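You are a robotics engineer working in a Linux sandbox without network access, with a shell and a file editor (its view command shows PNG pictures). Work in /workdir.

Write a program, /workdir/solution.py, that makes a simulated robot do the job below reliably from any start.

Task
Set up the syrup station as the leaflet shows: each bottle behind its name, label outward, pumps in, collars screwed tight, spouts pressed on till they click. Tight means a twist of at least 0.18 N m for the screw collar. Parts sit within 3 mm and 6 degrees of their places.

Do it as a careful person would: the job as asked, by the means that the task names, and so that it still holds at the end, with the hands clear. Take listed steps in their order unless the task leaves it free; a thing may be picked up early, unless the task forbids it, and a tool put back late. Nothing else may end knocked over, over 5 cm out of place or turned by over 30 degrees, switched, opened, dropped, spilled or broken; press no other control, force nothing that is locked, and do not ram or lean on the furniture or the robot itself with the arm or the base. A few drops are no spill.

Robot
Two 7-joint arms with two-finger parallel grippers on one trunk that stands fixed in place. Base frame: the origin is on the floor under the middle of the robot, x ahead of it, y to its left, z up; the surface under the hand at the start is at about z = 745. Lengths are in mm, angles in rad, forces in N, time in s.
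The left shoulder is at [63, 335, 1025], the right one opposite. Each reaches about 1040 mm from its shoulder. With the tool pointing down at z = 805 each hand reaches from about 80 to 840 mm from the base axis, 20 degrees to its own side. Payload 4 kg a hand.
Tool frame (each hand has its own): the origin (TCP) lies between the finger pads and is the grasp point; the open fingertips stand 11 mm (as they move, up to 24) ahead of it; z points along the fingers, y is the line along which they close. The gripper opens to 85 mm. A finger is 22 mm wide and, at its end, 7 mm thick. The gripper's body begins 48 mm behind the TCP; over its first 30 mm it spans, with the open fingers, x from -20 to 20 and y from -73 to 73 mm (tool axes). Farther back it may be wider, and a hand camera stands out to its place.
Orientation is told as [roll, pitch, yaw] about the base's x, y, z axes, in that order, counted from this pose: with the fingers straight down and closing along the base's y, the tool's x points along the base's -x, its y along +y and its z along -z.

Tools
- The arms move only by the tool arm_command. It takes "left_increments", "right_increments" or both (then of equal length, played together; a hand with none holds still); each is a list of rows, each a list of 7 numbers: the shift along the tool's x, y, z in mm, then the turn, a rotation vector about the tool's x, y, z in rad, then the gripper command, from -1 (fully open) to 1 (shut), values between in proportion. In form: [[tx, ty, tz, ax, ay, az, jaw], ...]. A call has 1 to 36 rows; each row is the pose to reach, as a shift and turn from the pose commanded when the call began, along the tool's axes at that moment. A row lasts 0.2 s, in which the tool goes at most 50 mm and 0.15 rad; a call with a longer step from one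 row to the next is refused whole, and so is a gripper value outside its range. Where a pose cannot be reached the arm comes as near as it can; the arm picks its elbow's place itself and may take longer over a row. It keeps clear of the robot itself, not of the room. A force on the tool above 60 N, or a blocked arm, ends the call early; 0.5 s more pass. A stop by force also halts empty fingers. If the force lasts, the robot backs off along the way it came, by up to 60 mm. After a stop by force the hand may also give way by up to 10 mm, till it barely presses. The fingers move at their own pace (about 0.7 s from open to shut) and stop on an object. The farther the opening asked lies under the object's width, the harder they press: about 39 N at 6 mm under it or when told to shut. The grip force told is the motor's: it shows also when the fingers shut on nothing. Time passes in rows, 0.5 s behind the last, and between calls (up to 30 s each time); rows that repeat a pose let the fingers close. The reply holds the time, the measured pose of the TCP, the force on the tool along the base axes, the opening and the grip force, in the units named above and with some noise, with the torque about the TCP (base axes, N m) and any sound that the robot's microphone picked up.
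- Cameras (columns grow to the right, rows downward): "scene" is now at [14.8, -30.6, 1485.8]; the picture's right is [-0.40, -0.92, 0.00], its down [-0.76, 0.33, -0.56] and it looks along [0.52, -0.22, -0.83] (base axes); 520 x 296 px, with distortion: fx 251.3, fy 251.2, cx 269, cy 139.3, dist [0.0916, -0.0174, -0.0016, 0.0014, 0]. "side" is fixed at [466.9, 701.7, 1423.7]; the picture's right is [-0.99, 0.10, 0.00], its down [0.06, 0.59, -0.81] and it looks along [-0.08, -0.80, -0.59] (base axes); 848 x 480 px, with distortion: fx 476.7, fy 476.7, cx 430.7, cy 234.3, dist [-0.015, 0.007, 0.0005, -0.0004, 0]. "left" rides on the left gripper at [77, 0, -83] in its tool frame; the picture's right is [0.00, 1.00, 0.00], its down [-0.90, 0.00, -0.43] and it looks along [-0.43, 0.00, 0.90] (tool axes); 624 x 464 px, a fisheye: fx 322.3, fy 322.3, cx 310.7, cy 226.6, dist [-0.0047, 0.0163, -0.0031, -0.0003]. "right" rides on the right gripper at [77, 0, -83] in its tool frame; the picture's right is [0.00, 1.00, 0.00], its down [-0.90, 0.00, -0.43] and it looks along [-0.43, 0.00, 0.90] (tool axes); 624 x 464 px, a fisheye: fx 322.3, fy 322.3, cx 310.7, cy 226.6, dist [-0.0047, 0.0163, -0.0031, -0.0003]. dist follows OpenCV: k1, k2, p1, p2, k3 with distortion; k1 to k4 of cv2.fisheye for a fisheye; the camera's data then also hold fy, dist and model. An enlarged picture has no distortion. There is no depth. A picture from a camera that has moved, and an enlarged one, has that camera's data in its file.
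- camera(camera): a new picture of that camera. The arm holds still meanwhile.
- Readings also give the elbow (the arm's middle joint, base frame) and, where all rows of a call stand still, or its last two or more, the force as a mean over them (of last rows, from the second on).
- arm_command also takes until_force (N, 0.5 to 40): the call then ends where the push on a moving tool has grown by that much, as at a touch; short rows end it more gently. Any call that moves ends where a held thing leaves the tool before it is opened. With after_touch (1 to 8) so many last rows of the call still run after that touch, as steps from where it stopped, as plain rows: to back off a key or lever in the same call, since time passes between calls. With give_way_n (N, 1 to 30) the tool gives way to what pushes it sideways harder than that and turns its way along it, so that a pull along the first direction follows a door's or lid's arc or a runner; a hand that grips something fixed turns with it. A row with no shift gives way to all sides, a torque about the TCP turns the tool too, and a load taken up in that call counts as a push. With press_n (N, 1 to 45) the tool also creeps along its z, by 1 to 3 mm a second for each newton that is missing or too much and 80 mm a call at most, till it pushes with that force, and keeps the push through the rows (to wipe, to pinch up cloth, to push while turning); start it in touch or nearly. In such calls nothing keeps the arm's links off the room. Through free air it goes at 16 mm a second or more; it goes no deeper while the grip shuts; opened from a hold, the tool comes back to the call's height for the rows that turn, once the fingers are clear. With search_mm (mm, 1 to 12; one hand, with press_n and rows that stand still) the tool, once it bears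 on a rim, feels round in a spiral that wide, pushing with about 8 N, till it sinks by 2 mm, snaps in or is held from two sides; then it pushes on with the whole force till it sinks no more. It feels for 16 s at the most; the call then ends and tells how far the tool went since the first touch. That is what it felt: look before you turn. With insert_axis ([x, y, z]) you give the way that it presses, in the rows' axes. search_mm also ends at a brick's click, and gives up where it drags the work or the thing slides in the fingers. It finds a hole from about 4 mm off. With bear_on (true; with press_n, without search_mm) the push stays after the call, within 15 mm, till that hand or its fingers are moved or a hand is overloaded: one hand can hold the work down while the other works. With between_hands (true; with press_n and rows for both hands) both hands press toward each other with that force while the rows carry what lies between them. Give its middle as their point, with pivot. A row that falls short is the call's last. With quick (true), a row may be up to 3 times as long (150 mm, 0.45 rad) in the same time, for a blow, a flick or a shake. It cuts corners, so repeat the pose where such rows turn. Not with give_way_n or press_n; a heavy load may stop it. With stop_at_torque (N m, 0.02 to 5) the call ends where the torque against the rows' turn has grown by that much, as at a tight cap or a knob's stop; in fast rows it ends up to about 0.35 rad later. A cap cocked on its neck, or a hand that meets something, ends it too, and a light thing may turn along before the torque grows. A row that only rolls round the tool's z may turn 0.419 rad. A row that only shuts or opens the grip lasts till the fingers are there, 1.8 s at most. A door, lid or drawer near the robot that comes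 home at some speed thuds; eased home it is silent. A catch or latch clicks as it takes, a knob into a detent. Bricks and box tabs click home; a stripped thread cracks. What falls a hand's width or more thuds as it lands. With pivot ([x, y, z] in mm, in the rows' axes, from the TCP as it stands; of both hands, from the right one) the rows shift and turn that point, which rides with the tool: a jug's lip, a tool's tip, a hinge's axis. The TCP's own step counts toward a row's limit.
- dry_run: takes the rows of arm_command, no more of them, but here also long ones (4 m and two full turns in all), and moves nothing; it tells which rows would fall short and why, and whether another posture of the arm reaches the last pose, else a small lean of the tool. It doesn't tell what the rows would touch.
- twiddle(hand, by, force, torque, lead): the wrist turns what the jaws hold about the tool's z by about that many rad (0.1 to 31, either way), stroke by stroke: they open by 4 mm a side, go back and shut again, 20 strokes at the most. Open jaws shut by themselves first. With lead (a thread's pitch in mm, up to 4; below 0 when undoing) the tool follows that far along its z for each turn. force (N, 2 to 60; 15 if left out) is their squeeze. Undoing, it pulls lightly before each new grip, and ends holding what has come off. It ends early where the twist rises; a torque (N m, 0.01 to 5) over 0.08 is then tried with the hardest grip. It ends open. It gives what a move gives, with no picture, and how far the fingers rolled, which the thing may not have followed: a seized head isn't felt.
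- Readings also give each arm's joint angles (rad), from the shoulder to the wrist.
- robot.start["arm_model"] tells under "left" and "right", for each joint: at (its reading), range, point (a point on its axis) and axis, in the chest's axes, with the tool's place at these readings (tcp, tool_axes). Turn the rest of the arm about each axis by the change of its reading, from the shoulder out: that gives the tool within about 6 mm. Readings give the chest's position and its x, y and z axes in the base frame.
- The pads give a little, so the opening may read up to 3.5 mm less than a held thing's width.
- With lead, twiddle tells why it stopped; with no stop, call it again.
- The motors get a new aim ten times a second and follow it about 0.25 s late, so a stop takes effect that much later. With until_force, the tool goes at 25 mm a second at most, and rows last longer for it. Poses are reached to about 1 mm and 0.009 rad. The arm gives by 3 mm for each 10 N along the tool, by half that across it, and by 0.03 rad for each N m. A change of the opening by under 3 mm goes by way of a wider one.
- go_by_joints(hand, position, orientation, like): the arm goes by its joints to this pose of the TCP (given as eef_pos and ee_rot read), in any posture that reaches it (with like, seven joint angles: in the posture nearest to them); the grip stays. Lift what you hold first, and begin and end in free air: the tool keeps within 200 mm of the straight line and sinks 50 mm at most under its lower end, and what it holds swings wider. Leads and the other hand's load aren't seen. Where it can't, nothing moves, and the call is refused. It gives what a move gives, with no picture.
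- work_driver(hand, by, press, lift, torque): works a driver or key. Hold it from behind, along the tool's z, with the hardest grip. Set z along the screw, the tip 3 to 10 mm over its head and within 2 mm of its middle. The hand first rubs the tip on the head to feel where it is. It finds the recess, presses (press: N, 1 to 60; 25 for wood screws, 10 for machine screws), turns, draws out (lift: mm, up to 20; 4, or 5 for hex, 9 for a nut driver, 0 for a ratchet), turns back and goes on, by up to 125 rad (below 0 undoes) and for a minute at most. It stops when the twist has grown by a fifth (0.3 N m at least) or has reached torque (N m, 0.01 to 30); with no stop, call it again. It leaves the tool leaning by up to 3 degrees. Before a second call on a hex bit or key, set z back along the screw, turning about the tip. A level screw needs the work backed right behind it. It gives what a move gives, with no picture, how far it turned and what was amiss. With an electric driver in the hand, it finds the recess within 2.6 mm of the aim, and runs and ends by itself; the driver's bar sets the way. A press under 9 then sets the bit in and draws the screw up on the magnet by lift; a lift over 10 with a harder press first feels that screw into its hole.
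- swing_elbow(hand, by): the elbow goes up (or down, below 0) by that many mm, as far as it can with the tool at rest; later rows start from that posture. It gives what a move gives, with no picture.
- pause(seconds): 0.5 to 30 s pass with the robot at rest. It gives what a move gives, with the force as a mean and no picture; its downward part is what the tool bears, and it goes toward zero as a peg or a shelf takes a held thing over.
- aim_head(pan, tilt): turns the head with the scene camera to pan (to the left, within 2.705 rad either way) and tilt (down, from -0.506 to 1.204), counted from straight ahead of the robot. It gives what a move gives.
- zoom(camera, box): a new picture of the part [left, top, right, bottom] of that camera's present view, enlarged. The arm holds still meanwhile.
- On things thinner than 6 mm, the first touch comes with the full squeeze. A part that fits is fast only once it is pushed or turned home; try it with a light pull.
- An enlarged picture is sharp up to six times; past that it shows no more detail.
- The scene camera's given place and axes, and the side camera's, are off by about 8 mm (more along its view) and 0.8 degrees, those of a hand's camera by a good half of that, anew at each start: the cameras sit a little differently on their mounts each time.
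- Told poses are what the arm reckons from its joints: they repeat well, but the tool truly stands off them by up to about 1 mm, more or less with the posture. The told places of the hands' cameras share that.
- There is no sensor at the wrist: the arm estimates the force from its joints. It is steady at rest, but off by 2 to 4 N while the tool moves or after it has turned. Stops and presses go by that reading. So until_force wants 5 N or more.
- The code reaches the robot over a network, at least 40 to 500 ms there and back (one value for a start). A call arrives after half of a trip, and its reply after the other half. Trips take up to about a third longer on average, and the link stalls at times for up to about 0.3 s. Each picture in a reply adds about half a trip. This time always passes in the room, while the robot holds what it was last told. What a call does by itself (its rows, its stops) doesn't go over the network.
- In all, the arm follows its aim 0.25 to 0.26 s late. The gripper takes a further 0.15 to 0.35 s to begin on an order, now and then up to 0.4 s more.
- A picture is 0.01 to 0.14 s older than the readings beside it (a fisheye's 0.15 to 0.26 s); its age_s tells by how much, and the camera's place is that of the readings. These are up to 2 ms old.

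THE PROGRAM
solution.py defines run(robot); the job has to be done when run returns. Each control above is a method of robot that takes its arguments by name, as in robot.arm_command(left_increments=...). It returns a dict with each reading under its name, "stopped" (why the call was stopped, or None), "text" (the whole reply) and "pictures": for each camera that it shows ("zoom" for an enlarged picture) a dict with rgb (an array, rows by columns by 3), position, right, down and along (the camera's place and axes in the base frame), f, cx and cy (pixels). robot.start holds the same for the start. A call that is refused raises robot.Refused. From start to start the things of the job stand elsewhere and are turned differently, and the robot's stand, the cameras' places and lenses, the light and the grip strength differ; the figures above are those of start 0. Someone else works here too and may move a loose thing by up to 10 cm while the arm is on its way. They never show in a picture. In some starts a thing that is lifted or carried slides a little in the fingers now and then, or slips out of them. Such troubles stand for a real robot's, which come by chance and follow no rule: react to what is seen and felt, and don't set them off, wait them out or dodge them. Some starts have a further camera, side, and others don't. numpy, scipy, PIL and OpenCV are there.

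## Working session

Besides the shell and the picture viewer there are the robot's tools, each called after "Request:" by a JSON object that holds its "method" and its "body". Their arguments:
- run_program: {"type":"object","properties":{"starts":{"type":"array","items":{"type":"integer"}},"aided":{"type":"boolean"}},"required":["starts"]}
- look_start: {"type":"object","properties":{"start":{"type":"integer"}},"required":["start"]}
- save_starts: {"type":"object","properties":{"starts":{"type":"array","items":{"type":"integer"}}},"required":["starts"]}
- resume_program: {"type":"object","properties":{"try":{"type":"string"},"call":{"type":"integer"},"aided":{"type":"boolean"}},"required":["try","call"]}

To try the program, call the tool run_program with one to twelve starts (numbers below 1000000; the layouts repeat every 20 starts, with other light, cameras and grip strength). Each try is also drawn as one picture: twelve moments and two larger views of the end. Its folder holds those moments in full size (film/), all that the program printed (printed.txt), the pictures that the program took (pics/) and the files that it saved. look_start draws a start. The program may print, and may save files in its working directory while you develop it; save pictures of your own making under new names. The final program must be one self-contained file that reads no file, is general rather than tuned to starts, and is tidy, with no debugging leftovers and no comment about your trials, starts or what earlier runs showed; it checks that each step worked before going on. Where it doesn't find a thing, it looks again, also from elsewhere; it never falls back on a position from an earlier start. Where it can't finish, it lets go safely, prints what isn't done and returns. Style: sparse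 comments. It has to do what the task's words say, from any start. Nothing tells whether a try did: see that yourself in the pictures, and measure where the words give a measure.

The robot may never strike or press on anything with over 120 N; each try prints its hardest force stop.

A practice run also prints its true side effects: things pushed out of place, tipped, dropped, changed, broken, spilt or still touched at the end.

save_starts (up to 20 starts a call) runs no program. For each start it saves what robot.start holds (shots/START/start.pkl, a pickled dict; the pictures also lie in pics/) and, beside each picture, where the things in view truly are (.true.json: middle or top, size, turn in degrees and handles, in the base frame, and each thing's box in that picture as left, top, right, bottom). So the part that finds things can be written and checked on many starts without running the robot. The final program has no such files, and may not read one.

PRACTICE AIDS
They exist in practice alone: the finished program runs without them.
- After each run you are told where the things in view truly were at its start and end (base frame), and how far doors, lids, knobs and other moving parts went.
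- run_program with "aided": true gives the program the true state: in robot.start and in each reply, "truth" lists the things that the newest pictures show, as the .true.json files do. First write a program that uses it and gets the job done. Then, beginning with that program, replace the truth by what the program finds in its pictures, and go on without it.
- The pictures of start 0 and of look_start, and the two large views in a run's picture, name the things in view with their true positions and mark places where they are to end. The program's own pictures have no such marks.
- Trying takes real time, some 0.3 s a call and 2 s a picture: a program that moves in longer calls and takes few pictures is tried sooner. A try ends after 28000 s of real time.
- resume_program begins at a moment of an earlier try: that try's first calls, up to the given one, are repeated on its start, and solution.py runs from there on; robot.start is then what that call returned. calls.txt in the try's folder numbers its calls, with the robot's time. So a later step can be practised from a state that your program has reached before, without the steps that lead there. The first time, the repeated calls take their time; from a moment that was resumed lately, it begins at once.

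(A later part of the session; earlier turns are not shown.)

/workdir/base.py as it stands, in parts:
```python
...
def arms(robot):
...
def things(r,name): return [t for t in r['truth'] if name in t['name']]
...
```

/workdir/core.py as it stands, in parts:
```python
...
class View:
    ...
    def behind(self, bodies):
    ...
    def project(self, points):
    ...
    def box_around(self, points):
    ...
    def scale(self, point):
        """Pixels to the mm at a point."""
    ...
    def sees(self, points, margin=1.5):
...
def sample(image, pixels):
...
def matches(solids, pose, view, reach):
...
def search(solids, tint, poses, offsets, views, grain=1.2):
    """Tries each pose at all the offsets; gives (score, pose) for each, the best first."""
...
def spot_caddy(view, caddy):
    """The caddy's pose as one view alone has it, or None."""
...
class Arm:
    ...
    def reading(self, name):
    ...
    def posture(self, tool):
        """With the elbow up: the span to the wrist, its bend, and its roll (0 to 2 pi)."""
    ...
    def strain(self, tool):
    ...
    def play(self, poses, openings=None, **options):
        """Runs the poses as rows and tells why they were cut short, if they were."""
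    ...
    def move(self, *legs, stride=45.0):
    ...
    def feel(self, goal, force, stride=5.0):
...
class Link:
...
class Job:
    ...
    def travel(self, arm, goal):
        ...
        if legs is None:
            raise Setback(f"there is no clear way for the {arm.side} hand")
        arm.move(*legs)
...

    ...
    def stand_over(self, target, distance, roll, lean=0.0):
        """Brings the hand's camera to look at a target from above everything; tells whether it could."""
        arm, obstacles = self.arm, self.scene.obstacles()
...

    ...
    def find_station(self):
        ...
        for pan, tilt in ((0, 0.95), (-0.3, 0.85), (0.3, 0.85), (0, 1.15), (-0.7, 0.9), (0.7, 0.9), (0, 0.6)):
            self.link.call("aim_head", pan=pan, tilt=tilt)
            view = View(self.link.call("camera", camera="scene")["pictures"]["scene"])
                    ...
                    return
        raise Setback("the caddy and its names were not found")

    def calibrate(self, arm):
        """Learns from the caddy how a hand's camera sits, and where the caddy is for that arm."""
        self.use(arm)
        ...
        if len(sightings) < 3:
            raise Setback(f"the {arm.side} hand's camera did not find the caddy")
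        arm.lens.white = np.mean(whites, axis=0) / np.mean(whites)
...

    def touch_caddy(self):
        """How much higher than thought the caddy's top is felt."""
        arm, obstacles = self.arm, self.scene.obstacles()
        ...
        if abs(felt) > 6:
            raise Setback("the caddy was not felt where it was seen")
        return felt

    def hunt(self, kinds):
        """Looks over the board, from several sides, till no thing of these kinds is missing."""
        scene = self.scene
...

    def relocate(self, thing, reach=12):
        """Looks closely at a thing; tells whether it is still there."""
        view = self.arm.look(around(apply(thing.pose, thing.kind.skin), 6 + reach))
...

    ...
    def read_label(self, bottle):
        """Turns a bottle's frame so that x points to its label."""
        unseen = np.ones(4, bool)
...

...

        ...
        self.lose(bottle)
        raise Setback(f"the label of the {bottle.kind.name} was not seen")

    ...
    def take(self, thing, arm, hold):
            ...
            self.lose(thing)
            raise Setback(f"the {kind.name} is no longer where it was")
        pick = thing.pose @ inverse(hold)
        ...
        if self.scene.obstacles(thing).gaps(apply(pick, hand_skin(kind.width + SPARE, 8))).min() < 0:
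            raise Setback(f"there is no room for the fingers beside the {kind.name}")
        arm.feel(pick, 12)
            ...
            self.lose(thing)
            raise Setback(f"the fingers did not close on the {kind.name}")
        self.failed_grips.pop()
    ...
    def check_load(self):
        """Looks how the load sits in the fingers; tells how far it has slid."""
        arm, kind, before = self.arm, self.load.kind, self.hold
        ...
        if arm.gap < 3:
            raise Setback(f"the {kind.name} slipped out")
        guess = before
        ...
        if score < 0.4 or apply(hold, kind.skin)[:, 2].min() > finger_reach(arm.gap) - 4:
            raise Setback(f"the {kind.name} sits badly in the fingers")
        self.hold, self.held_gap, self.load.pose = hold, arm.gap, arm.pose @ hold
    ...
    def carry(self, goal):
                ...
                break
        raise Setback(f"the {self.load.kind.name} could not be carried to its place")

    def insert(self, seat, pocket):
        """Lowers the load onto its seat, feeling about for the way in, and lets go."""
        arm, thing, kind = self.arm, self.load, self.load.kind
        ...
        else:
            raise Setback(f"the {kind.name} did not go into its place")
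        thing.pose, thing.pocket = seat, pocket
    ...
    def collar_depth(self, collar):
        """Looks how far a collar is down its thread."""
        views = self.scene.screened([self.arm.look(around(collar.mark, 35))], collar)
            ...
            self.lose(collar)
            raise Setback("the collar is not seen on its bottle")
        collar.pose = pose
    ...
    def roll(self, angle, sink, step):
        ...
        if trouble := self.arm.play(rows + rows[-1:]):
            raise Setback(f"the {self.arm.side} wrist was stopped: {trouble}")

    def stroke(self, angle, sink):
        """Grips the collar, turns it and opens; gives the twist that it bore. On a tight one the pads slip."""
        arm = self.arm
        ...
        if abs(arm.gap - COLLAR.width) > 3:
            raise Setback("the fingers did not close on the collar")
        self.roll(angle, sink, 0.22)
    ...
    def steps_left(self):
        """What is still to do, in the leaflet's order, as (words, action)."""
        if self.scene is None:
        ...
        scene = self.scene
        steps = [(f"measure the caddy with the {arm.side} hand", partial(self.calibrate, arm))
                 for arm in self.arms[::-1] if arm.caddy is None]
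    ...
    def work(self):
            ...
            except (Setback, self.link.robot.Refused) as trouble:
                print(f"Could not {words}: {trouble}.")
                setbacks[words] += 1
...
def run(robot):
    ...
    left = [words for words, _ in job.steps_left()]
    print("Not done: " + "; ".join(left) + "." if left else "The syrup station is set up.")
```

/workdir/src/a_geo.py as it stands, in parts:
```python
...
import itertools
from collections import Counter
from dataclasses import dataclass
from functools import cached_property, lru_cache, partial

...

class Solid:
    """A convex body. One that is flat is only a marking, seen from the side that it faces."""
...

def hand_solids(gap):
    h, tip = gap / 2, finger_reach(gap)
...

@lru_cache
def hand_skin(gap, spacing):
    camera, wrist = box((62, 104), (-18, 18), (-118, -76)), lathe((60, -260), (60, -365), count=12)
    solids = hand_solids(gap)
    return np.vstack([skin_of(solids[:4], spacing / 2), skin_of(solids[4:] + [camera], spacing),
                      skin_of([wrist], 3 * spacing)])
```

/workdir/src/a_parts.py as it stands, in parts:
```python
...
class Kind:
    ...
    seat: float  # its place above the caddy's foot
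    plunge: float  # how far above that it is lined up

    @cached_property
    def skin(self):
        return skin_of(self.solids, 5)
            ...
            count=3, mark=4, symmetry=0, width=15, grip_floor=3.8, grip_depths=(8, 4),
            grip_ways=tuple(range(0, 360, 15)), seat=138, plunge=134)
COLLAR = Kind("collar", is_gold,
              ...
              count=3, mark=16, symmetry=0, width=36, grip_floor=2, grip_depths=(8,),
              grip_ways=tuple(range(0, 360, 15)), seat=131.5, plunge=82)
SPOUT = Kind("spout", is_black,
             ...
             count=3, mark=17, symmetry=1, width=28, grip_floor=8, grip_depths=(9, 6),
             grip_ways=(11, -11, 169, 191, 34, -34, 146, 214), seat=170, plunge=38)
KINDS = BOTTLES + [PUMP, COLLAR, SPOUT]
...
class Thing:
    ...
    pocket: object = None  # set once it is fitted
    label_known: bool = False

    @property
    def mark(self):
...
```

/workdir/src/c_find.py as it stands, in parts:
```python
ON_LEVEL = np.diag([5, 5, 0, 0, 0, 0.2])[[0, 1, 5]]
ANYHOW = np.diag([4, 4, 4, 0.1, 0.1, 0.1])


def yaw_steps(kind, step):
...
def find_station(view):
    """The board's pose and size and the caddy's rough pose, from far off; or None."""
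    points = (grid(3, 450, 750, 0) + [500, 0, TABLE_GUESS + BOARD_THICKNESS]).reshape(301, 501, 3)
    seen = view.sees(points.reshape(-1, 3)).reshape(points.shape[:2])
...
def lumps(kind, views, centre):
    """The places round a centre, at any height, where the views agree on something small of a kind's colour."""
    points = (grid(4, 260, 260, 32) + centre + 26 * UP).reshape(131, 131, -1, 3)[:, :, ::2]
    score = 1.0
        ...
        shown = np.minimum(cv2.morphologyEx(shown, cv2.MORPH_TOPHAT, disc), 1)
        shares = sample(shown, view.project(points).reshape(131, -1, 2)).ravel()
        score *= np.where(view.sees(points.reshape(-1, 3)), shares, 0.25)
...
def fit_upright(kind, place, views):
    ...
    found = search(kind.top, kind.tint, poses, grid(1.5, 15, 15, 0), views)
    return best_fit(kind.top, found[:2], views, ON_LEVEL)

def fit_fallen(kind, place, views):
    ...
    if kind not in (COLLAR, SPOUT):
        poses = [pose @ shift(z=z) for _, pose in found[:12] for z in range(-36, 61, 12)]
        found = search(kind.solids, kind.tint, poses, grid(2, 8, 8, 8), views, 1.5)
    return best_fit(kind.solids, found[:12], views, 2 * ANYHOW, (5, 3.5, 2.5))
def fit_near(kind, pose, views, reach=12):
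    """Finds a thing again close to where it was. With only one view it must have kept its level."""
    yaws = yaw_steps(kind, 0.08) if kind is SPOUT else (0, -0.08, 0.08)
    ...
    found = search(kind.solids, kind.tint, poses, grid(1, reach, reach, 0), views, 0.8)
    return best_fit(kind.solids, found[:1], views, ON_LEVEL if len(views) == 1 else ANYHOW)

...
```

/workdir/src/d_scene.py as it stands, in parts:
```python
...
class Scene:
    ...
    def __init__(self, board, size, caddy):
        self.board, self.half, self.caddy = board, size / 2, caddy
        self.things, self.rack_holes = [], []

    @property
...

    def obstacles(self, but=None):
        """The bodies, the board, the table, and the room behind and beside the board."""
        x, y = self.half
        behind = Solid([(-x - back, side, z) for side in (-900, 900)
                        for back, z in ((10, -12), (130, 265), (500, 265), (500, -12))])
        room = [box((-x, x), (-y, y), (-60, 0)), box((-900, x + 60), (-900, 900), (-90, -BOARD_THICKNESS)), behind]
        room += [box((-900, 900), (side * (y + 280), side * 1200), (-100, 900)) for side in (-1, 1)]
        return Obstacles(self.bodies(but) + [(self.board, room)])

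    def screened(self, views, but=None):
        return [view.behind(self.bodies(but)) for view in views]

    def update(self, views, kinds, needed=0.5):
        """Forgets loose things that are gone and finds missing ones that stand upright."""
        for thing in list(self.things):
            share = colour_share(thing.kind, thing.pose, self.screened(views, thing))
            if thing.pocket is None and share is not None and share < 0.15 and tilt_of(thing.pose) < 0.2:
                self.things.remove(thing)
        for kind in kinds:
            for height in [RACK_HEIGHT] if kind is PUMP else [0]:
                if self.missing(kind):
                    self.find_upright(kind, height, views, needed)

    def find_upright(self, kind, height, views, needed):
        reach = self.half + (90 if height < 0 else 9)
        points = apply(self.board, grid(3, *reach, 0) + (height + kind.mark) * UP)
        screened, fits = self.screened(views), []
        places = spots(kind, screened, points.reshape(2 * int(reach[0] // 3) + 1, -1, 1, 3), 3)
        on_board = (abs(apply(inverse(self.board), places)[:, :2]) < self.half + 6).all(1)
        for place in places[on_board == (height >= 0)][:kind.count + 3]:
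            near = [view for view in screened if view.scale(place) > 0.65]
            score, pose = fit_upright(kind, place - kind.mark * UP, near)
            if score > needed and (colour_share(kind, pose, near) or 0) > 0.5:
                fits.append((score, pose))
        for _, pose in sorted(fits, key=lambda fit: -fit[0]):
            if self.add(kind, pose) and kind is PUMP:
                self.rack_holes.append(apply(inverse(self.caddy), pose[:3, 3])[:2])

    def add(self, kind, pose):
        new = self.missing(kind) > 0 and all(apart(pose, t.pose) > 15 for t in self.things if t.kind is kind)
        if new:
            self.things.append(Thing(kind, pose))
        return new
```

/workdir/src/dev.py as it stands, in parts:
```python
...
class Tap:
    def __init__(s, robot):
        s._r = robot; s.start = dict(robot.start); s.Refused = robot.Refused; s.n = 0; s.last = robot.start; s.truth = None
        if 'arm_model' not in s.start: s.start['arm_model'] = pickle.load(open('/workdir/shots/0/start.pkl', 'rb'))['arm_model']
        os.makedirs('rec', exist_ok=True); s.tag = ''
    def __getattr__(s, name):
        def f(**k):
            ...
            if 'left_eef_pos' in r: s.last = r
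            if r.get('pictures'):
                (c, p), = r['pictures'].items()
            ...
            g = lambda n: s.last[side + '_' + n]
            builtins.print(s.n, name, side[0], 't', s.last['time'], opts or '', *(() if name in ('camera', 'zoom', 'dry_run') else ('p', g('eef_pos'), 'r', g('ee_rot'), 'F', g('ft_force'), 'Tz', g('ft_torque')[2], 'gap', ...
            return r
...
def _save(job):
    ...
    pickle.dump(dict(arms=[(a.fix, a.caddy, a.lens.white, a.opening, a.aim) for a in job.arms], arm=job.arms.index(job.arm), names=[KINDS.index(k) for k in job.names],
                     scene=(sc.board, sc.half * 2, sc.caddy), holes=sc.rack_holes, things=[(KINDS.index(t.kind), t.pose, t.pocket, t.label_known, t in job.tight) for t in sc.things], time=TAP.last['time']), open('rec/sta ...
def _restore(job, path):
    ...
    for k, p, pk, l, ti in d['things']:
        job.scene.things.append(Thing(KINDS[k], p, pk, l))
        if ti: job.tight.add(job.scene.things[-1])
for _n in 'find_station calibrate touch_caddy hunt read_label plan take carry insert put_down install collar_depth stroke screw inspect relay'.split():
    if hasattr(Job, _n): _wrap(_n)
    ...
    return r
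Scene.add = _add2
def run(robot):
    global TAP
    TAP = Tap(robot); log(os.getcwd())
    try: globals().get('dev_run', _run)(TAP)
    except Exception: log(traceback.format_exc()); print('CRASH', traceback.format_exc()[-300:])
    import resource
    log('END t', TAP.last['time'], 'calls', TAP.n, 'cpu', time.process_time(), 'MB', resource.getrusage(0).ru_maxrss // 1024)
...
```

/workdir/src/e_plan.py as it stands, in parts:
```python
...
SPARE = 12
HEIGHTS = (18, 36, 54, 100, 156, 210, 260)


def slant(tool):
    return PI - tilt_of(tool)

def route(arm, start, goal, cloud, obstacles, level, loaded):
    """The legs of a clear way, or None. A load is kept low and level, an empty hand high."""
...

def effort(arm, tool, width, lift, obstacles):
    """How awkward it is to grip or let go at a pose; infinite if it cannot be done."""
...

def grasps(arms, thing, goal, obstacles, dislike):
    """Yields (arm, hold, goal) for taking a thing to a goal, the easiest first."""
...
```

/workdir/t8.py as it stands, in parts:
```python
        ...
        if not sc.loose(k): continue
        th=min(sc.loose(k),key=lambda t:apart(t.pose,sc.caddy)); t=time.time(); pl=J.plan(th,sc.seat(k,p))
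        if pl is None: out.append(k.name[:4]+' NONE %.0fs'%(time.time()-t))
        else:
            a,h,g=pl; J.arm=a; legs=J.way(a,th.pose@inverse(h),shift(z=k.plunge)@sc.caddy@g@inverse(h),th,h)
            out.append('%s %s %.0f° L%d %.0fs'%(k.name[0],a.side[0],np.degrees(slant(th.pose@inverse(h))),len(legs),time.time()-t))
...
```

```bash
cd /workdir && python - <<'EOF'
def edit(p, *pairs):
    s=open(p).read()
    for pair in pairs:
        if len(pair)==3:
            a,b,new=pair; i=s.index(a); j=s.index(b,i) if b else len(s); s=s[:i]+new+s[j:]
        else:
            assert pair[0] in s, pair[0]; s=s.replace(*pair)
    open(p,'w').write(s)
open('ed.py','w').write('''def edit(p, *pairs):
    s=open(p).read()
    for pair in pairs:
        if len(pair)==3:
            a,b,new=pair; i=s.index(a); j=s.index(b,i) if b else len(s); s=s[:i]+new+s[j:]
        else:
            assert pair[0] in s, pair[0]; s=s.replace(*pair)
    open(p,'w').write(s)
''')
edit('src/c_find.py',
("        poses = [pose @ shift(z=z) for _, pose in found[:12] for z in range(-36, 61, 12)]\n",
 "        poses = [pose @ shift(z=kind.mark) @ turn(y=flip) @ shift(z=z - kind.mark)\n                 for _, pose in found[:8] for flip in (0, PI) for z in range(-36, 120, 12)]\n"),
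('"""Finds a thing again close to where it was. With only one view it must have kept its level."""','"""Finds a thing again close to where it was, on the same level."""'),
("ON_LEVEL if len(views) == 1 else ANYHOW)","ON_LEVEL)"))

edit('src/a_parts.py',
("    plunge: float  # how far above that it is lined up\n","    plunge: float  # how far above that it is lined up\n    spare_grips: tuple = ()  # (axis, width) of more round places by which to pick it up\n    rests: tuple = ((0, 0),)  # the leans about x and y, in degrees, in which it can be set down\n"),
("seat=138, plunge=134)","seat=138, plunge=134,\n            spare_grips=((shift(z=-17), 18.6),), rests=((0, 85),))"),
("seat=131.5, plunge=82)","seat=131.5, plunge=82,\n              spare_grips=((shift(z=4), 36),), rests=((0, 0), (0, 90)))"),
("seat=170, plunge=38)","seat=170, plunge=38,\n             spare_grips=((shift(27, 0, 18) @ turn(y=PI / 2), 7), (shift(z=10), 28)),\n             rests=((0, 0), (15, 0), (-15, 0), (75, 0), (-75, 0), (105, 0), (-105, 0), (50, -75), (-50, -75)))"),
("    label_known: bool = False\n","    label_known: bool = False\n    proven: bool = False  # its place or its tightness has been checked\n"))

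edit('src/d_scene.py',
("        self.things, self.rack_holes = [], []\n","        self.things, self.rack_holes, self.pegs = [], [], []\n"),
("    def obstacles(self, but=None):","    def screened",'''    def obstacles(self, but=None):
        """The bodies, the board and the table. The room behind and beside counts as taken, but where a thing lies."""
        x, y = self.half
        room = [box((-x, x), (-y, y), (-60, 0)), box((-900, x + 60), (-900, 900), (-90, -BOARD_THICKNESS))]
        room += [box((-900, 900), (side * (y + 280), side * 1200), (-100, 900)) for side in (-1, 1)]
        marks = [apply(inverse(self.board), thing.mark) for thing in self.things]
        rear, bay, _ = min(marks, key=lambda mark: mark[0], default=(0, 0, 0))
        for front, sides in ((-x, (-900, bay - 90)), (min(-x, rear - 50), (bay - 90, bay + 90)), (-x, (bay + 90, 900))):
            room.append(Solid([(front - back, side, z) for side in sides
                               for back, z in ((10, -12), (130, 265), (500, 265), (500, -12))]))
        return Obstacles(self.bodies(but) + [(self.board, room)])

    def rests(self, thing):
        """The poses in which a thing can be set down in the open, each with a cost."""
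        kind, others = thing.kind, [other for other in self.things if other is not thing]
        taken = [apply(self.caddy, np.vstack([skin_of(CADDY + self.rack(), 20), *self.pegs]))]
        taken = np.vstack(taken + [apply(other.pose, other.kind.skin) for other in others])
        places = apply(self.board, level_grid(20, *self.half - 60))
        room = norm((places[:, :, None] - taken)[..., :2]).min(-1)
        found = [(0, self.caddy @ shift(*hole, RACK_HEIGHT)) for hole in self.rack_holes if kind is PUMP]
        found = [(cost, pose) for cost, pose in found if all(apart(pose, other.pose) > 20 for other in others)]
        for place, lean, yaw in itertools.product(peaks_of(room, places, 7, 50)[:2], kind.rests, range(0, 360, 30)):
            pose = turn(z=np.radians(yaw)) @ turn(*np.radians(lean))
            skin = apply(pose, kind.skin)
            pose = shift(*place - np.r_[skin[:, :2].mean(0), skin[:, 2].min()]) @ pose
            if norm((apply(pose, kind.skin[::5])[:, None] - taken)[..., :2]).min() > 25:
                found.append((6 * tilt_of(pose), pose))
        return found

'''),
("        for kind in kinds:\n            for height in","    def add(",'''        for kind in kinds:
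            if self.missing(kind):
                self.find_upright(kind, self.screened(views), needed)

    def find_upright(self, kind, views, needed):
        height = RACK_HEIGHT if kind is PUMP else 0
        points, fits = apply(self.board, level_grid(3, *self.half + 6) + (height + kind.mark) * UP), []
        for place in spots(kind, views, points, 3)[:kind.count + 3]:
            near = [view for view in views if view.scale(place) > 0.65]
            score, pose = fit_upright(kind, place - kind.mark * UP, near)
            if score > needed and (colour_share(kind, pose, near) or 0) > 0.5:
                fits.append((score, pose))
        for _, pose in sorted(fits, key=lambda fit: -fit[0]):
            if self.add(kind, pose):
                place = apply(inverse(self.caddy), pose[:3, 3])
                if kind is PUMP:
                    self.rack_holes.append(place[:2])
                elif kind is SPOUT:
                    self.pegs.append(place)

    def find_seated(self, kind, views):
        """Finds a thing that has dropped onto a seat. One with a front stays loose, to be fitted anew."""
        for pocket in range(3):
            if not self.fitted(BOTTLES if kind in BOTTLES else [kind], pocket):
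                seat, screened = self.seat(kind, pocket), self.screened(views)
                score, pose = fit_near(kind, seat, screened, 3)
                if score > 0.65 and apart(pose, seat) < 5 and (colour_share(kind, pose, views) or 0) > 0.6:
                    if (thing := self.add(kind, pose)) and not kind.symmetry:
                        thing.pocket = pocket

    def find_fallen(self, kind, views, centre):
        bodies, views = Obstacles(self.bodies()), self.screened(views)
        places = [place for place in lumps(kind, views, np.r_[centre[:2], self.level])
                  if bodies.gaps(place[None]).min() > 2 and sum(view.sees(place[None])[0] for view in views) > 1]
        for place in places[:8 if kind is PUMP else 3]:
            score, pose = fit_fallen(kind, place, views)
            if score > 0.58 and (colour_share(kind, pose, views) or 0) > 0.5 and (thing := self.add(kind, pose)):
                return thing
        return None

'''),
("    def add(",None,'''    def add(self, kind, pose):
        if not self.missing(kind) or any(apart(pose, t.pose) < 15 for t in self.things if t.kind is kind):
            return None
        self.things.append(Thing(kind, pose))
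        return self.things[-1]
'''))
edit('src/a_geo.py',
("class Solid:",'''def level_grid(step, x, y):
    return grid(step, x, y, 0).reshape(2 * int(x // step) + 1, -1, 3)


def around(points, margin):
    return (np.reshape(points, (-1, 1, 3)) + margin * np.vstack([np.eye(3), -np.eye(3)])).reshape(-1, 3)


class Solid:'''),
("from collections import Counter\n","from collections import Counter\nfrom contextlib import suppress\n"))
edit('src/c_find.py',
("(grid(3, 450, 750, 0) + [500, 0, TABLE_GUESS + BOARD_THICKNESS]).reshape(301, 501, 3)","level_grid(3, 450, 750) + [500, 0, TABLE_GUESS + BOARD_THICKNESS]"),
("(grid(4, 260, 260, 32) + centre + 26 * UP).reshape(131, 131, -1, 3)[:, :, ::2]","level_grid(4, 260, 260)[:, :, None] + np.outer(range(-6, 60, 8), UP) + centre"),
("view.project(points).reshape(131, -1, 2)","view.project(points).reshape(len(points), -1, 2)"))

edit('src/e_plan.py',
("@lru_cache\ndef holds","def effort",'''@lru_cache
def holds(kind, spare):
    """The ways to hold a part, as (cost, its pose in the tool's frame, width). Spare ones do not serve to fit it."""
    def hold(axis, way, pitch, depth, width):
        tool = axis @ turn(z=np.radians(way)) @ turn(y=pitch) @ pose_of(0, DOWNWARD)
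        return inverse(tool @ shift(z=depth - finger_reach(width))), width

    found, pitches = [], np.radians(range(-170, 181, 10))
    for way, pitch, depth in itertools.product(kind.grip_ways, pitches, kind.grip_depths):
        height = kind.grip_floor + depth * abs(np.cos(pitch)) + 11 * abs(np.sin(pitch))
        cost = 0.15 * (kind.grip_depths[0] - depth) + (kind is SPOUT) * 0.5 * abs(np.sin(np.radians(way)))
        found.append((cost, *hold(shift(z=height), way, pitch, depth, kind.width)))
    for (axis, width), way, pitch in itertools.product(kind.spare_grips * spare, range(0, 360, 15), pitches):
        pose, _ = hold(axis, way, pitch, 4, width)
        if Obstacles([(inverse(pose), hand_solids(width))]).gaps(kind.skin).min() > -0.5:
            found.append((0.5, pose, width))
    return found


'''),
("def grasps",None,'''def draw_of(kind, pose):
    """How far a thing must rise from where it rests to be free."""
    return kind.plunge if kind in BOTTLES or kind is PUMP and tilt_of(pose) < 0.3 else 20


def spun(kind, goals):
    """The goals, for a round part in every turn about its axis."""
    return [(cost, goal @ turn(z=spin)) for cost, goal in goals
            for spin in ([0] if kind.symmetry else np.radians(range(0, 360, 15)))]


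def grasps(arms, thing, goals, spare, obstacles, dislike):
    """Yields (arm, hold, width, goal) for taking a thing to one of the goals, the easiest first."""
    kind, order, queue, known = thing.kind, itertools.count(), [], {}
    costs, goals = map(np.array, zip(*spun(kind, goals)))
    costs = costs + 0.05 * norm((goals - thing.pose)[:, :3, 0])

    def leaning(poses, hold, most):
        slant = np.arccos(np.clip(-poses[..., 2, :3] @ hold[2, :3], -1, 1))
        return np.where(slant < most, slant + 2 * slant ** 2, np.inf)

    def push(cost, *entry):
        if cost < np.inf:
            heapq.heappush(queue, (cost, next(order), *entry))

    for (cost, hold, width), arm in itertools.product(holds(kind, spare), arms):
        cost += leaning(thing.pose, hold, 1.3) + min(costs + leaning(goals, hold, 1.8))
        push(cost + dislike(arm, thing.pose @ inverse(hold)), "pick", arm, hold, width, None)
    while queue:
        cost, _, stage, arm, hold, width, goal = heapq.heappop(queue)
        if stage == "pick":
            cost += effort(arm, thing.pose @ inverse(hold), width, draw_of(kind, thing.pose), obstacles)
            placing = costs + leaning(goals, hold, 1.8)
            for more, goal in zip(placing - min(placing), goals):
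                push(cost + more, "place", arm, hold, width, goal)
        elif stage == "place":
            place = goal @ inverse(hold)
            key = arm, width, place.round(2).tobytes()
            if key not in known:
                known[key] = effort(arm, place, width, draw_of(kind, goal) if spare else kind.plunge, obstacles)
            push(cost + known[key], "ready", arm, hold, width, goal)
        else:
            yield arm, hold, width, goal
'''),
("def slant(tool):","def route",""),
("HEIGHTS = (18, 36, 54,","HEIGHTS = (24, 38, 54,"))
edit('src/a_geo.py',("def hand_solids(gap):","@lru_cache\ndef hand_solids(gap):"))
EOF
cat > src/f_job.py <<'EOF'


SURE_TWIST = 0.18 + 0.03  # what is asked, and a margin for the noise of the reading
THREAD_PITCH, THREAD_LENGTH, STROKE = 3.0, 6.8, 3.75
ROLLS = (2.4, 0.9, 3.9)


class Job:
    def __init__(self, robot):
        self.link = Link(robot)
        self.arms = [Arm(self.link, side) for side in ("left", "right")]
        self.arms[1].other, self.arms[0].other = self.arms
        self.arm = self.scene = self.names = self.head_view = self.head_caddy = None
        self.load = self.hold = self.held_gap = None
        self.last_seen, self.failed_grips = {}, []

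    # Getting about

    def travel(self, arm, goal):
        obstacles, level = (self.scene.obstacles(), self.scene.level) if self.scene else (Obstacles([]), TABLE_GUESS)
        legs = route(arm, arm.aim, goal, hand_skin(round(arm.opening), 14), obstacles, level, False)
        if legs is None:
            raise Setback(f"there is no clear way for the {arm.side} hand")
        arm.move(*legs)
        arm.raise_elbow()

    def way(self, arm, start, goal, load, hold, width):
        cloud = np.vstack([hand_skin(round(width), 14), apply(hold, load.kind.skin)])
        return route(arm, start, goal @ inverse(hold), cloud, self.scene.obstacles(load), self.scene.level, True)

    def park(self, arm):
        if norm(arm.aim[:3, 3] - arm.rest) > 10:
            self.travel(arm, tool_pose(arm.rest, 1.6))

    def use(self, arm):
        if self.arm not in (None, arm):
            self.park(self.arm)
        self.arm = arm
        if arm.caddy is not None:
            self.scene.rebase(arm.caddy)

    def nearer_arm(self, point):
        ready = [arm for arm in self.arms if arm.caddy is not None]
        return min(ready, key=lambda arm: max(norm((point - arm.shoulder)[:2]), 600) - (arm is self.arm))

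    def stand_over(self, target, distance, roll, lean=0.0):
        """Brings the hand's camera to look at a target from above everything; tells whether it could."""
        arm, obstacles = self.arm, self.scene.obstacles()
        bearing = heading(target - arm.shoulder)
        for more, back in itertools.product(np.arange(0, 0.9, 0.05), (0, 25, 50)):
            tilt = (lean + more) * np.array([np.sin(bearing), -np.cos(bearing)])
            pose = arm.viewpoint(target, distance + back, bearing + roll, tilt)
            skin = apply(pose, hand_skin(85, 14))
            if arm.strain(pose) < 0.8 and skin[:, 2].min() > self.scene.level + 180 and obstacles.gaps(skin).min() > 15:
                self.travel(arm, pose)
                arm.grip(85)
                return True
        return False

    # Looking

    def find_station(self):
        for arm in self.arms:
            self.park(arm)
        for pan, tilt in ((0, 0.95), (-0.3, 0.85), (0.3, 0.85), (0, 1.15), (-0.7, 0.9), (0.7, 0.9), (0, 0.6)):
            self.link.call("aim_head", pan=pan, tilt=tilt)
            self.head_view = View(self.link.call("camera", camera="scene")["pictures"]["scene"])
            if found := find_station(self.head_view):
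                view = self.look_from_head(apply(found[0], grid(50, *found[1] / 2 + 90, 0)))
                found = find_station(view) or found
                self.head_caddy = spot_caddy(view, found[2])
                if self.head_caddy is not None and (names := read_plates(view, self.head_caddy)):
                    self.scene, self.names = Scene(*found), names
                    return
        raise Setback("the caddy and its names were not found")

    def look_from_head(self, points):
        reply = self.link.call("zoom", camera="scene", box=self.head_view.box_around(points))
        return View(reply["pictures"]["zoom"], white=self.head_view.white)

    def calibrate(self, arm):
        """Learns from the caddy how a hand's camera sits, and where the caddy is for that arm."""
        self.use(arm)
        scene, sightings, whites, wide = self.scene, [], [], []
        stands = ((0.8, 0.5, 300), (2.4, 0.0, 260), (4.0, 0.25, 260), (3.2, 0.1, 280), (1.6, 0.3, 280), (0.8, 0.1, 260))
        for roll, lean, distance in stands:
            if len(sightings) < 3 and self.stand_over(apply(scene.caddy, 36 * UP), distance, roll, lean):
                view = arm.look(around(apply(scene.caddy, CADDY_TOP[0].corners), 32))
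                wide.append(arm.look())
                if (seen := spot_caddy(view, scene.caddy)) is not None:
                    sightings.append((matches(CADDY_TOP[:1], seen, view, 1.0), view))
                    metal = apply(seen, list(itertools.product((-33, 0, 33), (-113, -40, 40, 113), [36])))
                    whites.append(unit(np.median(sample(view.rgb, view.project(metal)[None])[0], axis=0)))
        if len(sightings) < 3:
            raise Setback(f"the {arm.side} hand's camera did not find the caddy")
        arm.lens.white = np.mean(whites, axis=0) / np.mean(whites)
        caddy, arm.fix = calibrate(sightings, scene.caddy, arm.mount, 10)
        scene.rebase(caddy)
        for view in wide:
            view.pose, view.white = view.told @ arm.fix, arm.lens.white
        scene.update(wide, BOTTLES + [PUMP], 0.6)
        arm.caddy, arm.fix = calibrate(sightings, shift(z=self.touch_caddy()) @ caddy, arm.mount, 0.2)
        scene.rebase(arm.caddy)
        self.hunt([PUMP])

    def touch_caddy(self):
        """How much higher than thought the caddy's top is felt."""
        arm, obstacles = self.arm, self.scene.obstacles()
        poses = [self.scene.caddy @ tool_pose([0, y, 36 + finger_reach(0)], yaw)
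                 for y in (-40, 40) for yaw in np.radians(range(0, 360, 45))]
        touch = min(poses, key=lambda pose: effort(arm, shift(z=4) @ pose, 0, 20, obstacles)
                    + 0.1 * norm((pose - arm.aim)[:3, 0]) + 0.001 * arm.posture(pose)[0])
        arm.grip(0)
        self.travel(arm, shift(z=20) @ touch)
        arm.feel(shift(z=-8) @ touch, 7, stride=2.0)
        felt = arm.pose[2, 3] - touch[2, 3]
        arm.move(shift(z=30) @ touch)
        if abs(felt) > 6:
            raise Setback("the caddy was not felt where it was seen")
        return felt

    def hunt(self, kinds):
        """Looks over the board, from several sides, till no thing of these kinds is missing."""
        scene = self.scene
        centres = [apply(scene.board, [0, side * 0.62 * scene.half[1], 20]) for side in (-1, 1, 0)]
        if kinds[0] not in BOTTLES:
            centres[:2] = centres[1::-1]
        centres = [self.last_seen[kind] for kind in kinds if kind in self.last_seen and scene.missing(kind)] + centres
        for centre in centres:
            views = []
            for roll in ROLLS:
                if not any(scene.missing(kind) for kind in kinds):
                    return
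                self.use(self.nearer_arm(centre))
                if self.stand_over(centre, 320, roll):
                    views.append(self.arm.look(around(centre, 250)))
                    scene.update(views, KINDS, 0.5 + 0.1 * bool(self.last_seen))
            for kind in filter(scene.missing, kinds):
                scene.find_seated(kind, views)
                if scene.missing(kind) and len(views) > 1 and (thing := scene.find_fallen(kind, views, centre)):
                    self.survey(thing)

    def survey(self, thing):
        """Measures from three sides how a fallen thing lies."""
        self.use(self.nearer_arm(thing.mark))
        views = [self.arm.look(around(apply(thing.pose, thing.kind.skin), 30))
                 for roll in ROLLS[::-1] if self.stand_over(thing.mark, 280, roll)]
        score, pose = fit_fallen(thing.kind, thing.mark, self.scene.screened(views, thing))
        if score > 0.5 and len(views) > 1:
            thing.pose = pose

    def relocate(self, thing, reach=12):
        """Looks closely at a thing; tells whether it is still there."""
        view = self.arm.look(around(apply(thing.pose, thing.kind.skin), 6 + reach))
        score, pose = fit_near(thing.kind, thing.pose, self.scene.screened([view], thing), reach)
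        if score > 0.5:
            thing.label_known &= apart(pose, thing.pose) < 7
            thing.pose = pose
        return score > 0.5

    def lose(self, thing):
        if thing in self.scene.things:
            self.scene.things.remove(thing)
        self.last_seen[thing.kind] = np.r_[thing.pose[:2, 3], self.scene.level + 20]

    def faces_front(self, thing):
        return abs(heading((inverse(self.scene.caddy) @ thing.pose)[:3, 0])) < np.radians(4.5)

    def read_label(self, bottle):
        """Turns a bottle's frame so that x points to its label."""
        unseen = np.ones(4, bool)
        self.use(self.nearer_arm(bottle.mark))
        arm, rolls = self.arm, list(np.arange(0.5, 4.9, 0.4))
        bearing = heading(bottle.mark - arm.shoulder)

        def target(roll):
            return bottle.mark - 65 * np.array([np.cos(bearing + roll), np.sin(bearing + roll), 0])

        def promise(roll):
            eye = apply(arm.viewpoint(target(roll), 220, bearing + roll), arm.mount[:3, 3])
            x, y, _ = unit(eye - bottle.mark) @ bottle.pose[:3, :3]
            return ramp(np.array([x, y, -x, -y]), 0.25, 0.35) @ unseen - 0.1 * abs(roll - arm.posture(arm.aim)[2])

        for _ in range(5):
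            roll = max(rolls, key=promise)
            rolls.remove(roll)
            if not self.stand_over(target(roll), 220, roll):
                continue
            view, = self.scene.screened([arm.look(around(apply(bottle.pose, bottle.kind.skin), 20))], bottle)
            score, pose = fit_near(bottle.kind, bottle.pose, [view])
            if score < 0.45 or apart(pose, bottle.pose) > 9:
                break
            bottle.pose = pose
            amounts = print_on_faces(pose, view)
            unseen &= np.isnan(amounts)
            labelled = np.nan_to_num(amounts) > PRINTED
            if labelled.any() or unseen.sum() == 1:
                face = np.nanargmax(amounts) if labelled.any() else unseen.argmax()
                bottle.pose, bottle.label_known = pose @ turn(z=face * PI / 2), True
                return
        self.lose(bottle)
        raise Setback(f"the label of the {bottle.kind.name} was not seen")

    def inspect(self, things):
        """With the hands clear, looks whether labels or nozzles face the front; in doubt, from near by."""
        scene = self.scene
        self.park(self.arm)
        poses = [self.head_caddy @ inverse(scene.caddy) @ thing.pose for thing in things]
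        view = self.look_from_head(around([apply(pose, t.kind.skin) for pose, t in zip(poses, things)], 25))
        for thing, pose in zip(things, poses):
            score, pose = fit_near(thing.kind, pose, [view.behind([(self.head_caddy, CADDY)])])
            if thing.kind is SPOUT:
                sure = score > 0.5 and pose[:3, 0] @ self.head_caddy[:3, 0] > np.cos(np.radians(4.5))
            else:
                sure = print_on_faces(pose, view)[0] > PRINTED
            if not sure:
                self.check_fitted(thing, afresh=True)
            thing.proven = True

    def check_fitted(self, thing, afresh=False):
        seen = not afresh and self.relocate(thing, 5)
        for roll in ROLLS:
            if not seen:
                self.use(self.nearer_arm(thing.mark))
                seen = self.stand_over(thing.mark, 200, roll) and self.relocate(thing, 5)
        if not seen:
            self.lose(thing)
            raise Setback(f"the {thing.kind.name} is not seen in its place")
        if afresh and thing.kind in BOTTLES:
            self.read_label(thing)
        if thing.kind.symmetry and not self.faces_front(thing):
            thing.pocket = None
            raise Setback(f"the {thing.kind.name} does not face the front")

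    # Handling

    def dislike(self, arm, pick):
        failures = sum(np.exp(-((pick - tool)[:3, :3] ** 2).sum() / 0.3) for tool in self.failed_grips
                       if apart(pick, tool) < 30)
        return 2 * failures + (0.05 * norm((pick - arm.aim)[:3, 0]) if arm is self.arm else 0.5)

    def plan(self, thing, goals, spare=False):
        """(arm, hold, width, goal in the caddy's frame) for the easiest move to one of the goals, or None."""
        options = grasps(self.arms, thing, goals, spare, self.scene.obstacles(thing), self.dislike) if goals else []
        for arm, hold, width, goal in itertools.islice(options, 6):
            above = shift(z=draw_of(thing.kind, goal) if spare else thing.kind.plunge) @ goal
            if self.way(arm, thing.pose @ inverse(hold), above, thing, hold, width):
                return arm, hold, width, inverse(self.scene.caddy) @ goal
        return None

    def take(self, thing, arm, hold, width):
        kind = thing.kind
        self.use(arm)
        arm.grip(min(arm.opening, width + SPARE))
        self.failed_grips.append(thing.pose @ inverse(hold))
        self.travel(arm, thing.pose @ inverse(hold) @ shift(z=-HOVER))
        arm.grip(width + SPARE)
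        self.scene.update([arm.look()], KINDS, 0.62)
        if thing not in self.scene.things or not self.relocate(thing):
            self.lose(thing)
            raise Setback(f"the {kind.name} is no longer where it was")
        if kind in BOTTLES and (not thing.label_known or any(map(self.scene.missing, BOTTLES))):
            raise Setback("a bottle has been moved")
        pick = thing.pose @ inverse(hold)
        if self.scene.obstacles(thing).gaps(apply(pick, hand_skin(width + SPARE, 8))).min() < 0:
            raise Setback(f"there is no room for the fingers beside the {kind.name}")
        arm.feel(pick, 12)
        if apart(arm.pose, pick) < 3:
            arm.grip(0)
        if arm.opening > 0 or abs(arm.gap - width) > 3:
            self.let_go(width)
            self.lose(thing)
            raise Setback(f"the fingers did not close on the {kind.name}")
        self.load, self.hold, self.held_gap = thing, inverse(arm.pose) @ thing.pose, arm.gap

    def let_go(self, width):
        arm = self.arm
        arm.grip(min(85, max(width + SPARE, arm.gap + 6 * (arm.opening == 0))))
        self.load = None
        arm.move(arm.aim @ shift(z=-HOVER), stride=25)

    def check_load(self):
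        """Looks how the load sits in the fingers; tells how far it has slid."""
        arm, kind, before = self.arm, self.load.kind, self.hold
        self.load.pose = arm.pose @ before
        if arm.gap < 3:
            raise Setback(f"the {kind.name} slipped out")
        guess = before
        if arm.gap < self.held_gap - 3:  # it has slid down to a thinner part
            guess = before @ shift(z=kind.grip_floor + 10 - kind.skin[:, 2].max())
        view = arm.look(around(apply(arm.pose @ guess, kind.skin), 12))
        score, hold = fit_held(kind, arm.pose, arm.gap, guess, view)
        if score < 0.4 or apply(hold, kind.skin)[:, 2].min() > finger_reach(arm.gap) - 4:
            raise Setback(f"the {kind.name} sits badly in the fingers")
        self.hold, self.held_gap, self.load.pose = hold, arm.gap, arm.pose @ hold
        return norm(apply(hold, kind.skin) - apply(before, kind.skin)).max()

    def carry(self, goal):
        arm = self.arm
        for _ in range(5):
            legs = self.way(arm, arm.aim, goal, self.load, self.hold, self.held_gap)
            if legs is None:
                break
            for leg in legs:
                arm.move(leg, stride=24)
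                if self.check_load() > 4:
                    break
            else:
                return
        raise Setback(f"the {self.load.kind.name} could not be carried to its place")

    def insert(self, seat, pocket):
        """Lowers the load onto its seat, feeling about for the way in, and lets go."""
        arm, thing, kind = self.arm, self.load, self.load.kind
        base = self.scene.fitted(BOTTLES if kind is PUMP else [PUMP], pocket)
        if base:
            self.relocate(base, 5)
            seat = pose_of([*base.pose[:2, 3], seat[2, 3]], seat[:3, :3])
        step = 2.0 if kind in BOTTLES else 1.3
        tries = [0j] + [step * k * np.exp(2j * PI * n / (5 * k)) for k in (1, 2) for n in range(5 * k)]
        for aside in tries:
            goal = shift(aside.real, aside.imag) @ seat @ inverse(self.hold)
            arm.move(shift(z=arm.aim[2, 3] - goal[2, 3]) @ goal, stride=10)
            heard = len(self.link.heard)
            arm.feel(shift(z=-7) @ goal, 12 if kind in (COLLAR, SPOUT) else 8)
            high = arm.pose[2, 3] - goal[2, 3]
            if abs(arm.gap - self.held_gap) > 3:
                self.let_go(self.held_gap)
                self.lose(thing)
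                raise Setback(f"the {kind.name} slipped")
            clicked = any("snap" in sound or "click" in sound for sound in self.link.heard[heard:])
            if clicked if kind is SPOUT else high < (3 if kind is COLLAR else 6):
                break
            arm.move(shift(z=max(high + 6, 16 * (kind is SPOUT))) @ goal, stride=10)
            self.check_load()
        else:
            raise Setback(f"the {kind.name} did not go into its place")
        thing.pose, thing.pocket = seat, pocket
        self.let_go(self.held_gap)

    def put_down(self, rest=None):
        """Sets the load down in the open or, failing that, where it is."""
        arm, thing = self.arm, self.load
        if rest is None and abs(arm.gap - self.held_gap) < 3:
            obstacles, least = self.scene.obstacles(thing), np.inf
            for cost, pose in spun(thing.kind, self.scene.rests(thing)):
                cost += effort(arm, pose @ inverse(self.hold), round(arm.gap), 20, obstacles)
                if cost < least:
                    least, rest = cost, pose
        if rest is not None:
            with suppress(Setback):
                self.carry(shift(z=draw_of(thing.kind, rest)) @ rest)
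        if arm.gap > 3:
            lowest = apply(arm.aim @ self.hold, thing.kind.skin)[:, 2].min()
            arm.feel(shift(z=self.scene.level - 2 - lowest) @ arm.aim, 6)
        thing.pose = arm.pose @ self.hold
        self.lose(thing)
        self.let_go(self.held_gap)

    def relay(self, thing, seat):
        """Moves a thing that cannot go straight to its seat into the open, better turned; tells whether it could."""
        rests, pose = self.scene.rests(thing), thing.pose
        if thing.kind is PUMP:
            handy = []
            for cost, thing.pose in rests:
                if tilt_of(thing.pose) > 1 and self.plan(thing, [(0, seat)]):
                    handy.append((cost, thing.pose))
            rests, thing.pose = handy, pose
        if plan := self.plan(thing, rests, spare=True):
            self.take(thing, *plan[:3])
            self.put_down(self.scene.caddy @ plan[3])
        return plan is not None

    def install(self, wanted):
        """Fits one of the wanted (kind, pocket)."""
        scene = self.scene
        self.hunt(list(dict(wanted)))
        pairs = [(thing, pocket) for kind, pocket in wanted for thing in scene.loose(kind)]
        if wanted[0][0] not in BOTTLES:
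            pairs.sort(key=lambda pair: apart(pair[0].pose, scene.caddy) - 1000 * tilt_of(pair[0].pose))
        for thing, pocket in pairs:
            if thing.kind in BOTTLES and not thing.label_known:
                self.read_label(thing)
            if plan := self.plan(thing, [(0, scene.seat(thing.kind, pocket))]):
                self.take(thing, *plan[:3])
                self.carry(shift(z=thing.kind.plunge) @ scene.caddy @ plan[3])
                self.insert(scene.caddy @ plan[3], pocket)
                self.check_fitted(thing)
                return
        if not any(self.relay(thing, scene.seat(thing.kind, pocket)) for thing, pocket in pairs):
            raise Setback("it cannot be reached" if pairs else "it was not found")

    # Screwing

    def collar_depth(self, collar):
        """Looks how far a collar is down its thread."""
        views = self.scene.screened([self.arm.look(around(collar.mark, 35))], collar)
        poses = [shift(z=z) @ collar.pose for z in range(-8, 13, 2)]
        found = search(COLLAR.solids, COLLAR.tint, poses, grid(0.7, 4, 4, 0), views, 0.6)
        score, pose = best_fit(COLLAR.solids, found[:3], views, ANYHOW[:3])
        if score < 0.45:
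            raise Setback("the collar is not seen on its bottle")
        collar.pose = pose
        return self.scene.level + COLLAR.seat - pose[2, 3]

    def roll(self, angle, sink, step):
        shares = np.linspace(0, 1, int(abs(angle) / step) + 2)[1:]
        rows = [self.arm.aim @ shift(z=share * sink) @ turn(z=share * angle) for share in shares]
        if trouble := self.arm.play(rows + rows[-1:]):
            raise Setback(f"the {self.arm.side} wrist was stopped: {trouble}")

    def stroke(self, angle, sink):
        """Grips the collar, turns it and opens; gives the twist that it bore."""
        arm = self.arm
        arm.grip(0)
        if abs(arm.gap - COLLAR.width) > 3:
            raise Setback("the fingers did not close on the collar")
        if arm.reading("grip_force") > 36:  # the pads are to slip long before the thread could strip
            arm.grip(COLLAR.width - 6 * 32 / arm.reading("grip_force"))
        self.roll(angle, sink, 0.22)
        borne = arm.reading("ft_torque")[2]
        arm.grip(COLLAR.width + SPARE)
        return borne - arm.reading("ft_torque")[2]

    def screw(self, collar):
        self.use(self.nearer_arm(collar.mark))
        arm, proofs = self.arm, 0

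        def stance(lift):
            height = lift + 1.5 + finger_reach(COLLAR.width)
            return tool_pose(collar.pose[:3, 3] + height * UP, heading(collar.mark - arm.shoulder) + 0.6 + STROKE)

        arm.grip(COLLAR.width + SPARE)
        self.travel(arm, stance(60))
        to_go = max(0, THREAD_LENGTH - self.collar_depth(collar))
        arm.feel(stance(0), 12)
        try:
            for count in range(12):
                angle = STROKE if to_go > 0 else 2.4 - 0.09 * count
                sink = min(to_go, THREAD_PITCH * angle / (2 * PI))
                proofs += self.stroke(angle, sink) > SURE_TWIST
                to_go -= sink
                if proofs == 2:
                    break
                self.roll(-angle, 0, 0.3)
        finally:
            self.let_go(COLLAR.width)
        if self.collar_depth(collar) < THREAD_LENGTH - 2 or proofs < 2:
            raise Setback("it is not tight yet")
        collar.proven = True

    # The job

    def steps_left(self):
        """What is still to do, in the leaflet's order, as (words, action)."""
        if self.scene is None:
            return [("set up the station", self.find_station)]
        steps = [(f"measure the caddy with the {arm.side} hand", partial(self.calibrate, arm))
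                 for arm in self.arms[::-1] if arm.caddy is None]
        for kinds in (self.names, [PUMP] * 3, [COLLAR] * 3, [SPOUT] * 3):
            parts = [self.scene.fitted(kinds, k) for k in range(3)]
            names = [f"the {kind.name}" + (kind is not bottle) * f" of the {bottle.name}"
                     for kind, bottle in zip(kinds, self.names)]
            wanted = [(kinds[k], k) for k in ((2, 1, 0) if kinds is self.names else (0, 1, 2)) if not parts[k]]
            steps += [(f"fit {names[k]}", partial(self.install, wanted)) for _, k in wanted]
            unproven = [k for k in (2, 1, 0) if not (parts[k] and parts[k].proven)]
            if COLLAR in kinds:
                steps += [(f"tighten {names[k]}", partial(self.screw, parts[k])) for k in unproven]
            elif PUMP not in kinds and unproven:
                steps.append((f"check the {'spouts' if SPOUT in kinds else 'labels'}", partial(self.inspect, parts)))
        return steps

    def attempt(self, words, action):
        try:
            action()
        except (Setback, self.link.robot.Refused) as trouble:
            print(f"Could not {words}: {trouble}.")

    def work(self):
        attempts = Counter()
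        while (steps := self.steps_left()) and attempts[steps[0][0]] < 8:
            attempts[steps[0][0]] += 1
            self.attempt(*steps[0])
            if self.load:
                self.attempt(f"put the {self.load.kind.name} down", self.put_down)
        if self.arm and not self.load:
            self.attempt("draw the hand back", partial(self.park, self.arm))
        return [words for words, _ in steps]


def run(robot):
    left = Job(robot).work()
    print("Not done: " + "; ".join(left) + "." if left else "The syrup station is set up.")
EOF
python - <<'EOF'
import sys; sys.path.insert(0,'/workdir')
from ed import edit
edit('src/c_find.py',("ANYHOW = np.diag([4, 4, 4, 0.1, 0.1, 0.1])\n","ANYHOW = np.diag([4, 4, 4, 0.1, 0.1, 0.1])\nPRINTED = 0.03\n"))
edit('src/d_scene.py',("def update(self, views, kinds, needed=0.5)","def update(self, views, kinds, needed)"))
edit('src/dev.py',("t in job.tight)","t.proven)"),("        job.scene.things.append(Thing(KINDS[k], p, pk, l))\n        if ti: job.tight.add(job.scene.things[-1])\n","        job.scene.things.append(Thing(KINDS[k], p, pk, l, ti))\n"),("inspect relay","inspect relay survey"),
("Scene.add = _add2\n",'''Scene.add = _add2
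_fit_fallen, _pof = fit_fallen, print_on_faces
def fit_fallen(kind, place, views):
    s, p = _fit_fallen(kind, place, views); log('     fallen#%d' % TAP.n, kind.name[:4], '%.2f' % s, _short(p), _true(kind, p)); return s, p
def print_on_faces(pose, view):
    a = _pof(pose, view); log('     print#%d' % TAP.n, TAP.tag, a.round(3).tolist()); return a
'''))
edit('t8.py',("J.plan(th,sc.seat(k,p))","J.plan(th,[(0,sc.seat(k,p))])"),("a,h,g=pl","a,h,w,g=pl"),("shift(z=k.plunge)@sc.caddy@g@inverse(h),th,h)","shift(z=k.plunge)@sc.caddy@g,th,h,w)"))
EOF
./mk; cat > t17.py <<'EOF'
from t11 import *
kind={'c':COLLAR,'s':SPOUT,'p':PUMP}[sys.argv[1]]
rng=np.random.default_rng(1)
def settle(pose):
    return shift(z=757-apply(pose,kind.skin)[:,2].min())@pose
def sl(p): return 180-np.degrees(tilt_of(p))
for s in map(int,sys.argv[2:]):
  for lean in {PUMP:[(0,85)]*3,COLLAR:[(180,0),(0,90)],SPOUT:[(180,0),(72,0)]}[kind]:
    J=stage(s,kind); sc=J.scene; sc.pegs=[np.array([115,y,0]) for y in(170,238,306)]
    if not sc.loose(kind): sc.things.append(Thing(kind,np.eye(4)))
    for p,t in enumerate(sc.loose(kind)[1:]): t.pose=sc.seat(kind,p); t.pocket=p
    th=sc.loose(kind)[0]
    while True:
        x,y,yaw=rng.uniform(-120 if kind is PUMP else 50,150),rng.uniform(-100,250),rng.uniform(-3,3)
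        th.pose=settle(sc.caddy@shift(x,y)@turn(z=yaw)@turn(*np.radians(lean)))
        if Obstacles(sc.bodies(th)).gaps(apply(th.pose,kind.skin)).min()>2: break
    out=[]
    def take(t,a,h,w): J.h=h; out.append('relay %s w%.0f %.0f'%(a.side[0],w,sl(t.pose@inverse(h))))
    def put(rest):
        out.append('>%.0f tilt%.0f'%(sl(rest@inverse(J.h)),np.degrees(tilt_of(rest)))); th.pose=rest
        if kind is SPOUT:
            t=tilt_of(rest); z=heading(rest[:3,2])
            th.pose=settle(shift(*rest[:3,3])@(turn(z=heading(rest[:3,0])) if t<.5 else turn(z=z+PI/2)@turn(x=1.26) if rest[2,1]>0 else turn(z=z-PI/2)@turn(x=-1.26)))
    J.take=take; J.put_down=put; t0=time.time()
    for i in range(4):
        pl=J.plan(th,[(0,sc.seat(kind,2))])
        if pl: out.append('OK %s %.0f>%.0f'%(pl[0].side[0],sl(th.pose@inverse(pl[1])),sl(pl[3]@inverse(pl[1])))); break
        if not J.relay(th,sc.seat(kind,2)): out.append('STUCK'); break
    print(s,lean,round(x),round(y),round(np.degrees(yaw)),' '.join(out),'%.0fs'%(time.time()-t0),flush=True)
EOF
(timeout 500 python t17.py p 0 16 3 > v/a.txt & timeout 500 python t17.py s 0 16 3 > v/b.txt; wait); cat v/a.txt v/b.txt
```

```text
1615 core.py
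0 (0, 85) -65 -8 86 relay r w19 16 >5 tilt85 OK l 21>70 11s
0 (0, 85) 90 115 143 OK l 5>90 0s
0 (0, 85) -109 85 -14 OK r 5>80 1s
16 (0, 85) -80 187 63 STUCK 10s
16 (0, 85) 93 -33 104 OK r 29>60 0s
16 (0, 85) 104 -78 112 OK r 29>60 0s
3 (0, 85) -76 31 -63 relay r w19 16 >5 tilt85 OK l 45>40 11s
3 (0, 85) -118 -8 -27 OK l 15>70 1s
3 (0, 85) -91 122 -41 OK r 16>80 0s
0 (180, 0) 101 233 -122 relay l w28 40 >50 tilt90 relay l w7 29 >46 tilt0 OK r 0>0 5s
0 (72, 0) 145 9 -26 relay l w28 14 >15 tilt75 relay l w7 29 >46 tilt0 OK r 0>0 4s
16 (180, 0) 133 43 17 relay l w28 30 >45 tilt105 relay l w7 29 >46 tilt0 OK l 10>10 3s
16 (72, 0) 53 164 13 STUCK 2s
3 (180, 0) 83 176 -68 STUCK 15s
3 (72, 0) 95 -53 -33 relay l w28 28 >25 tilt75 relay l w7 29 >46 tilt0 OK r 0>0 4s
```

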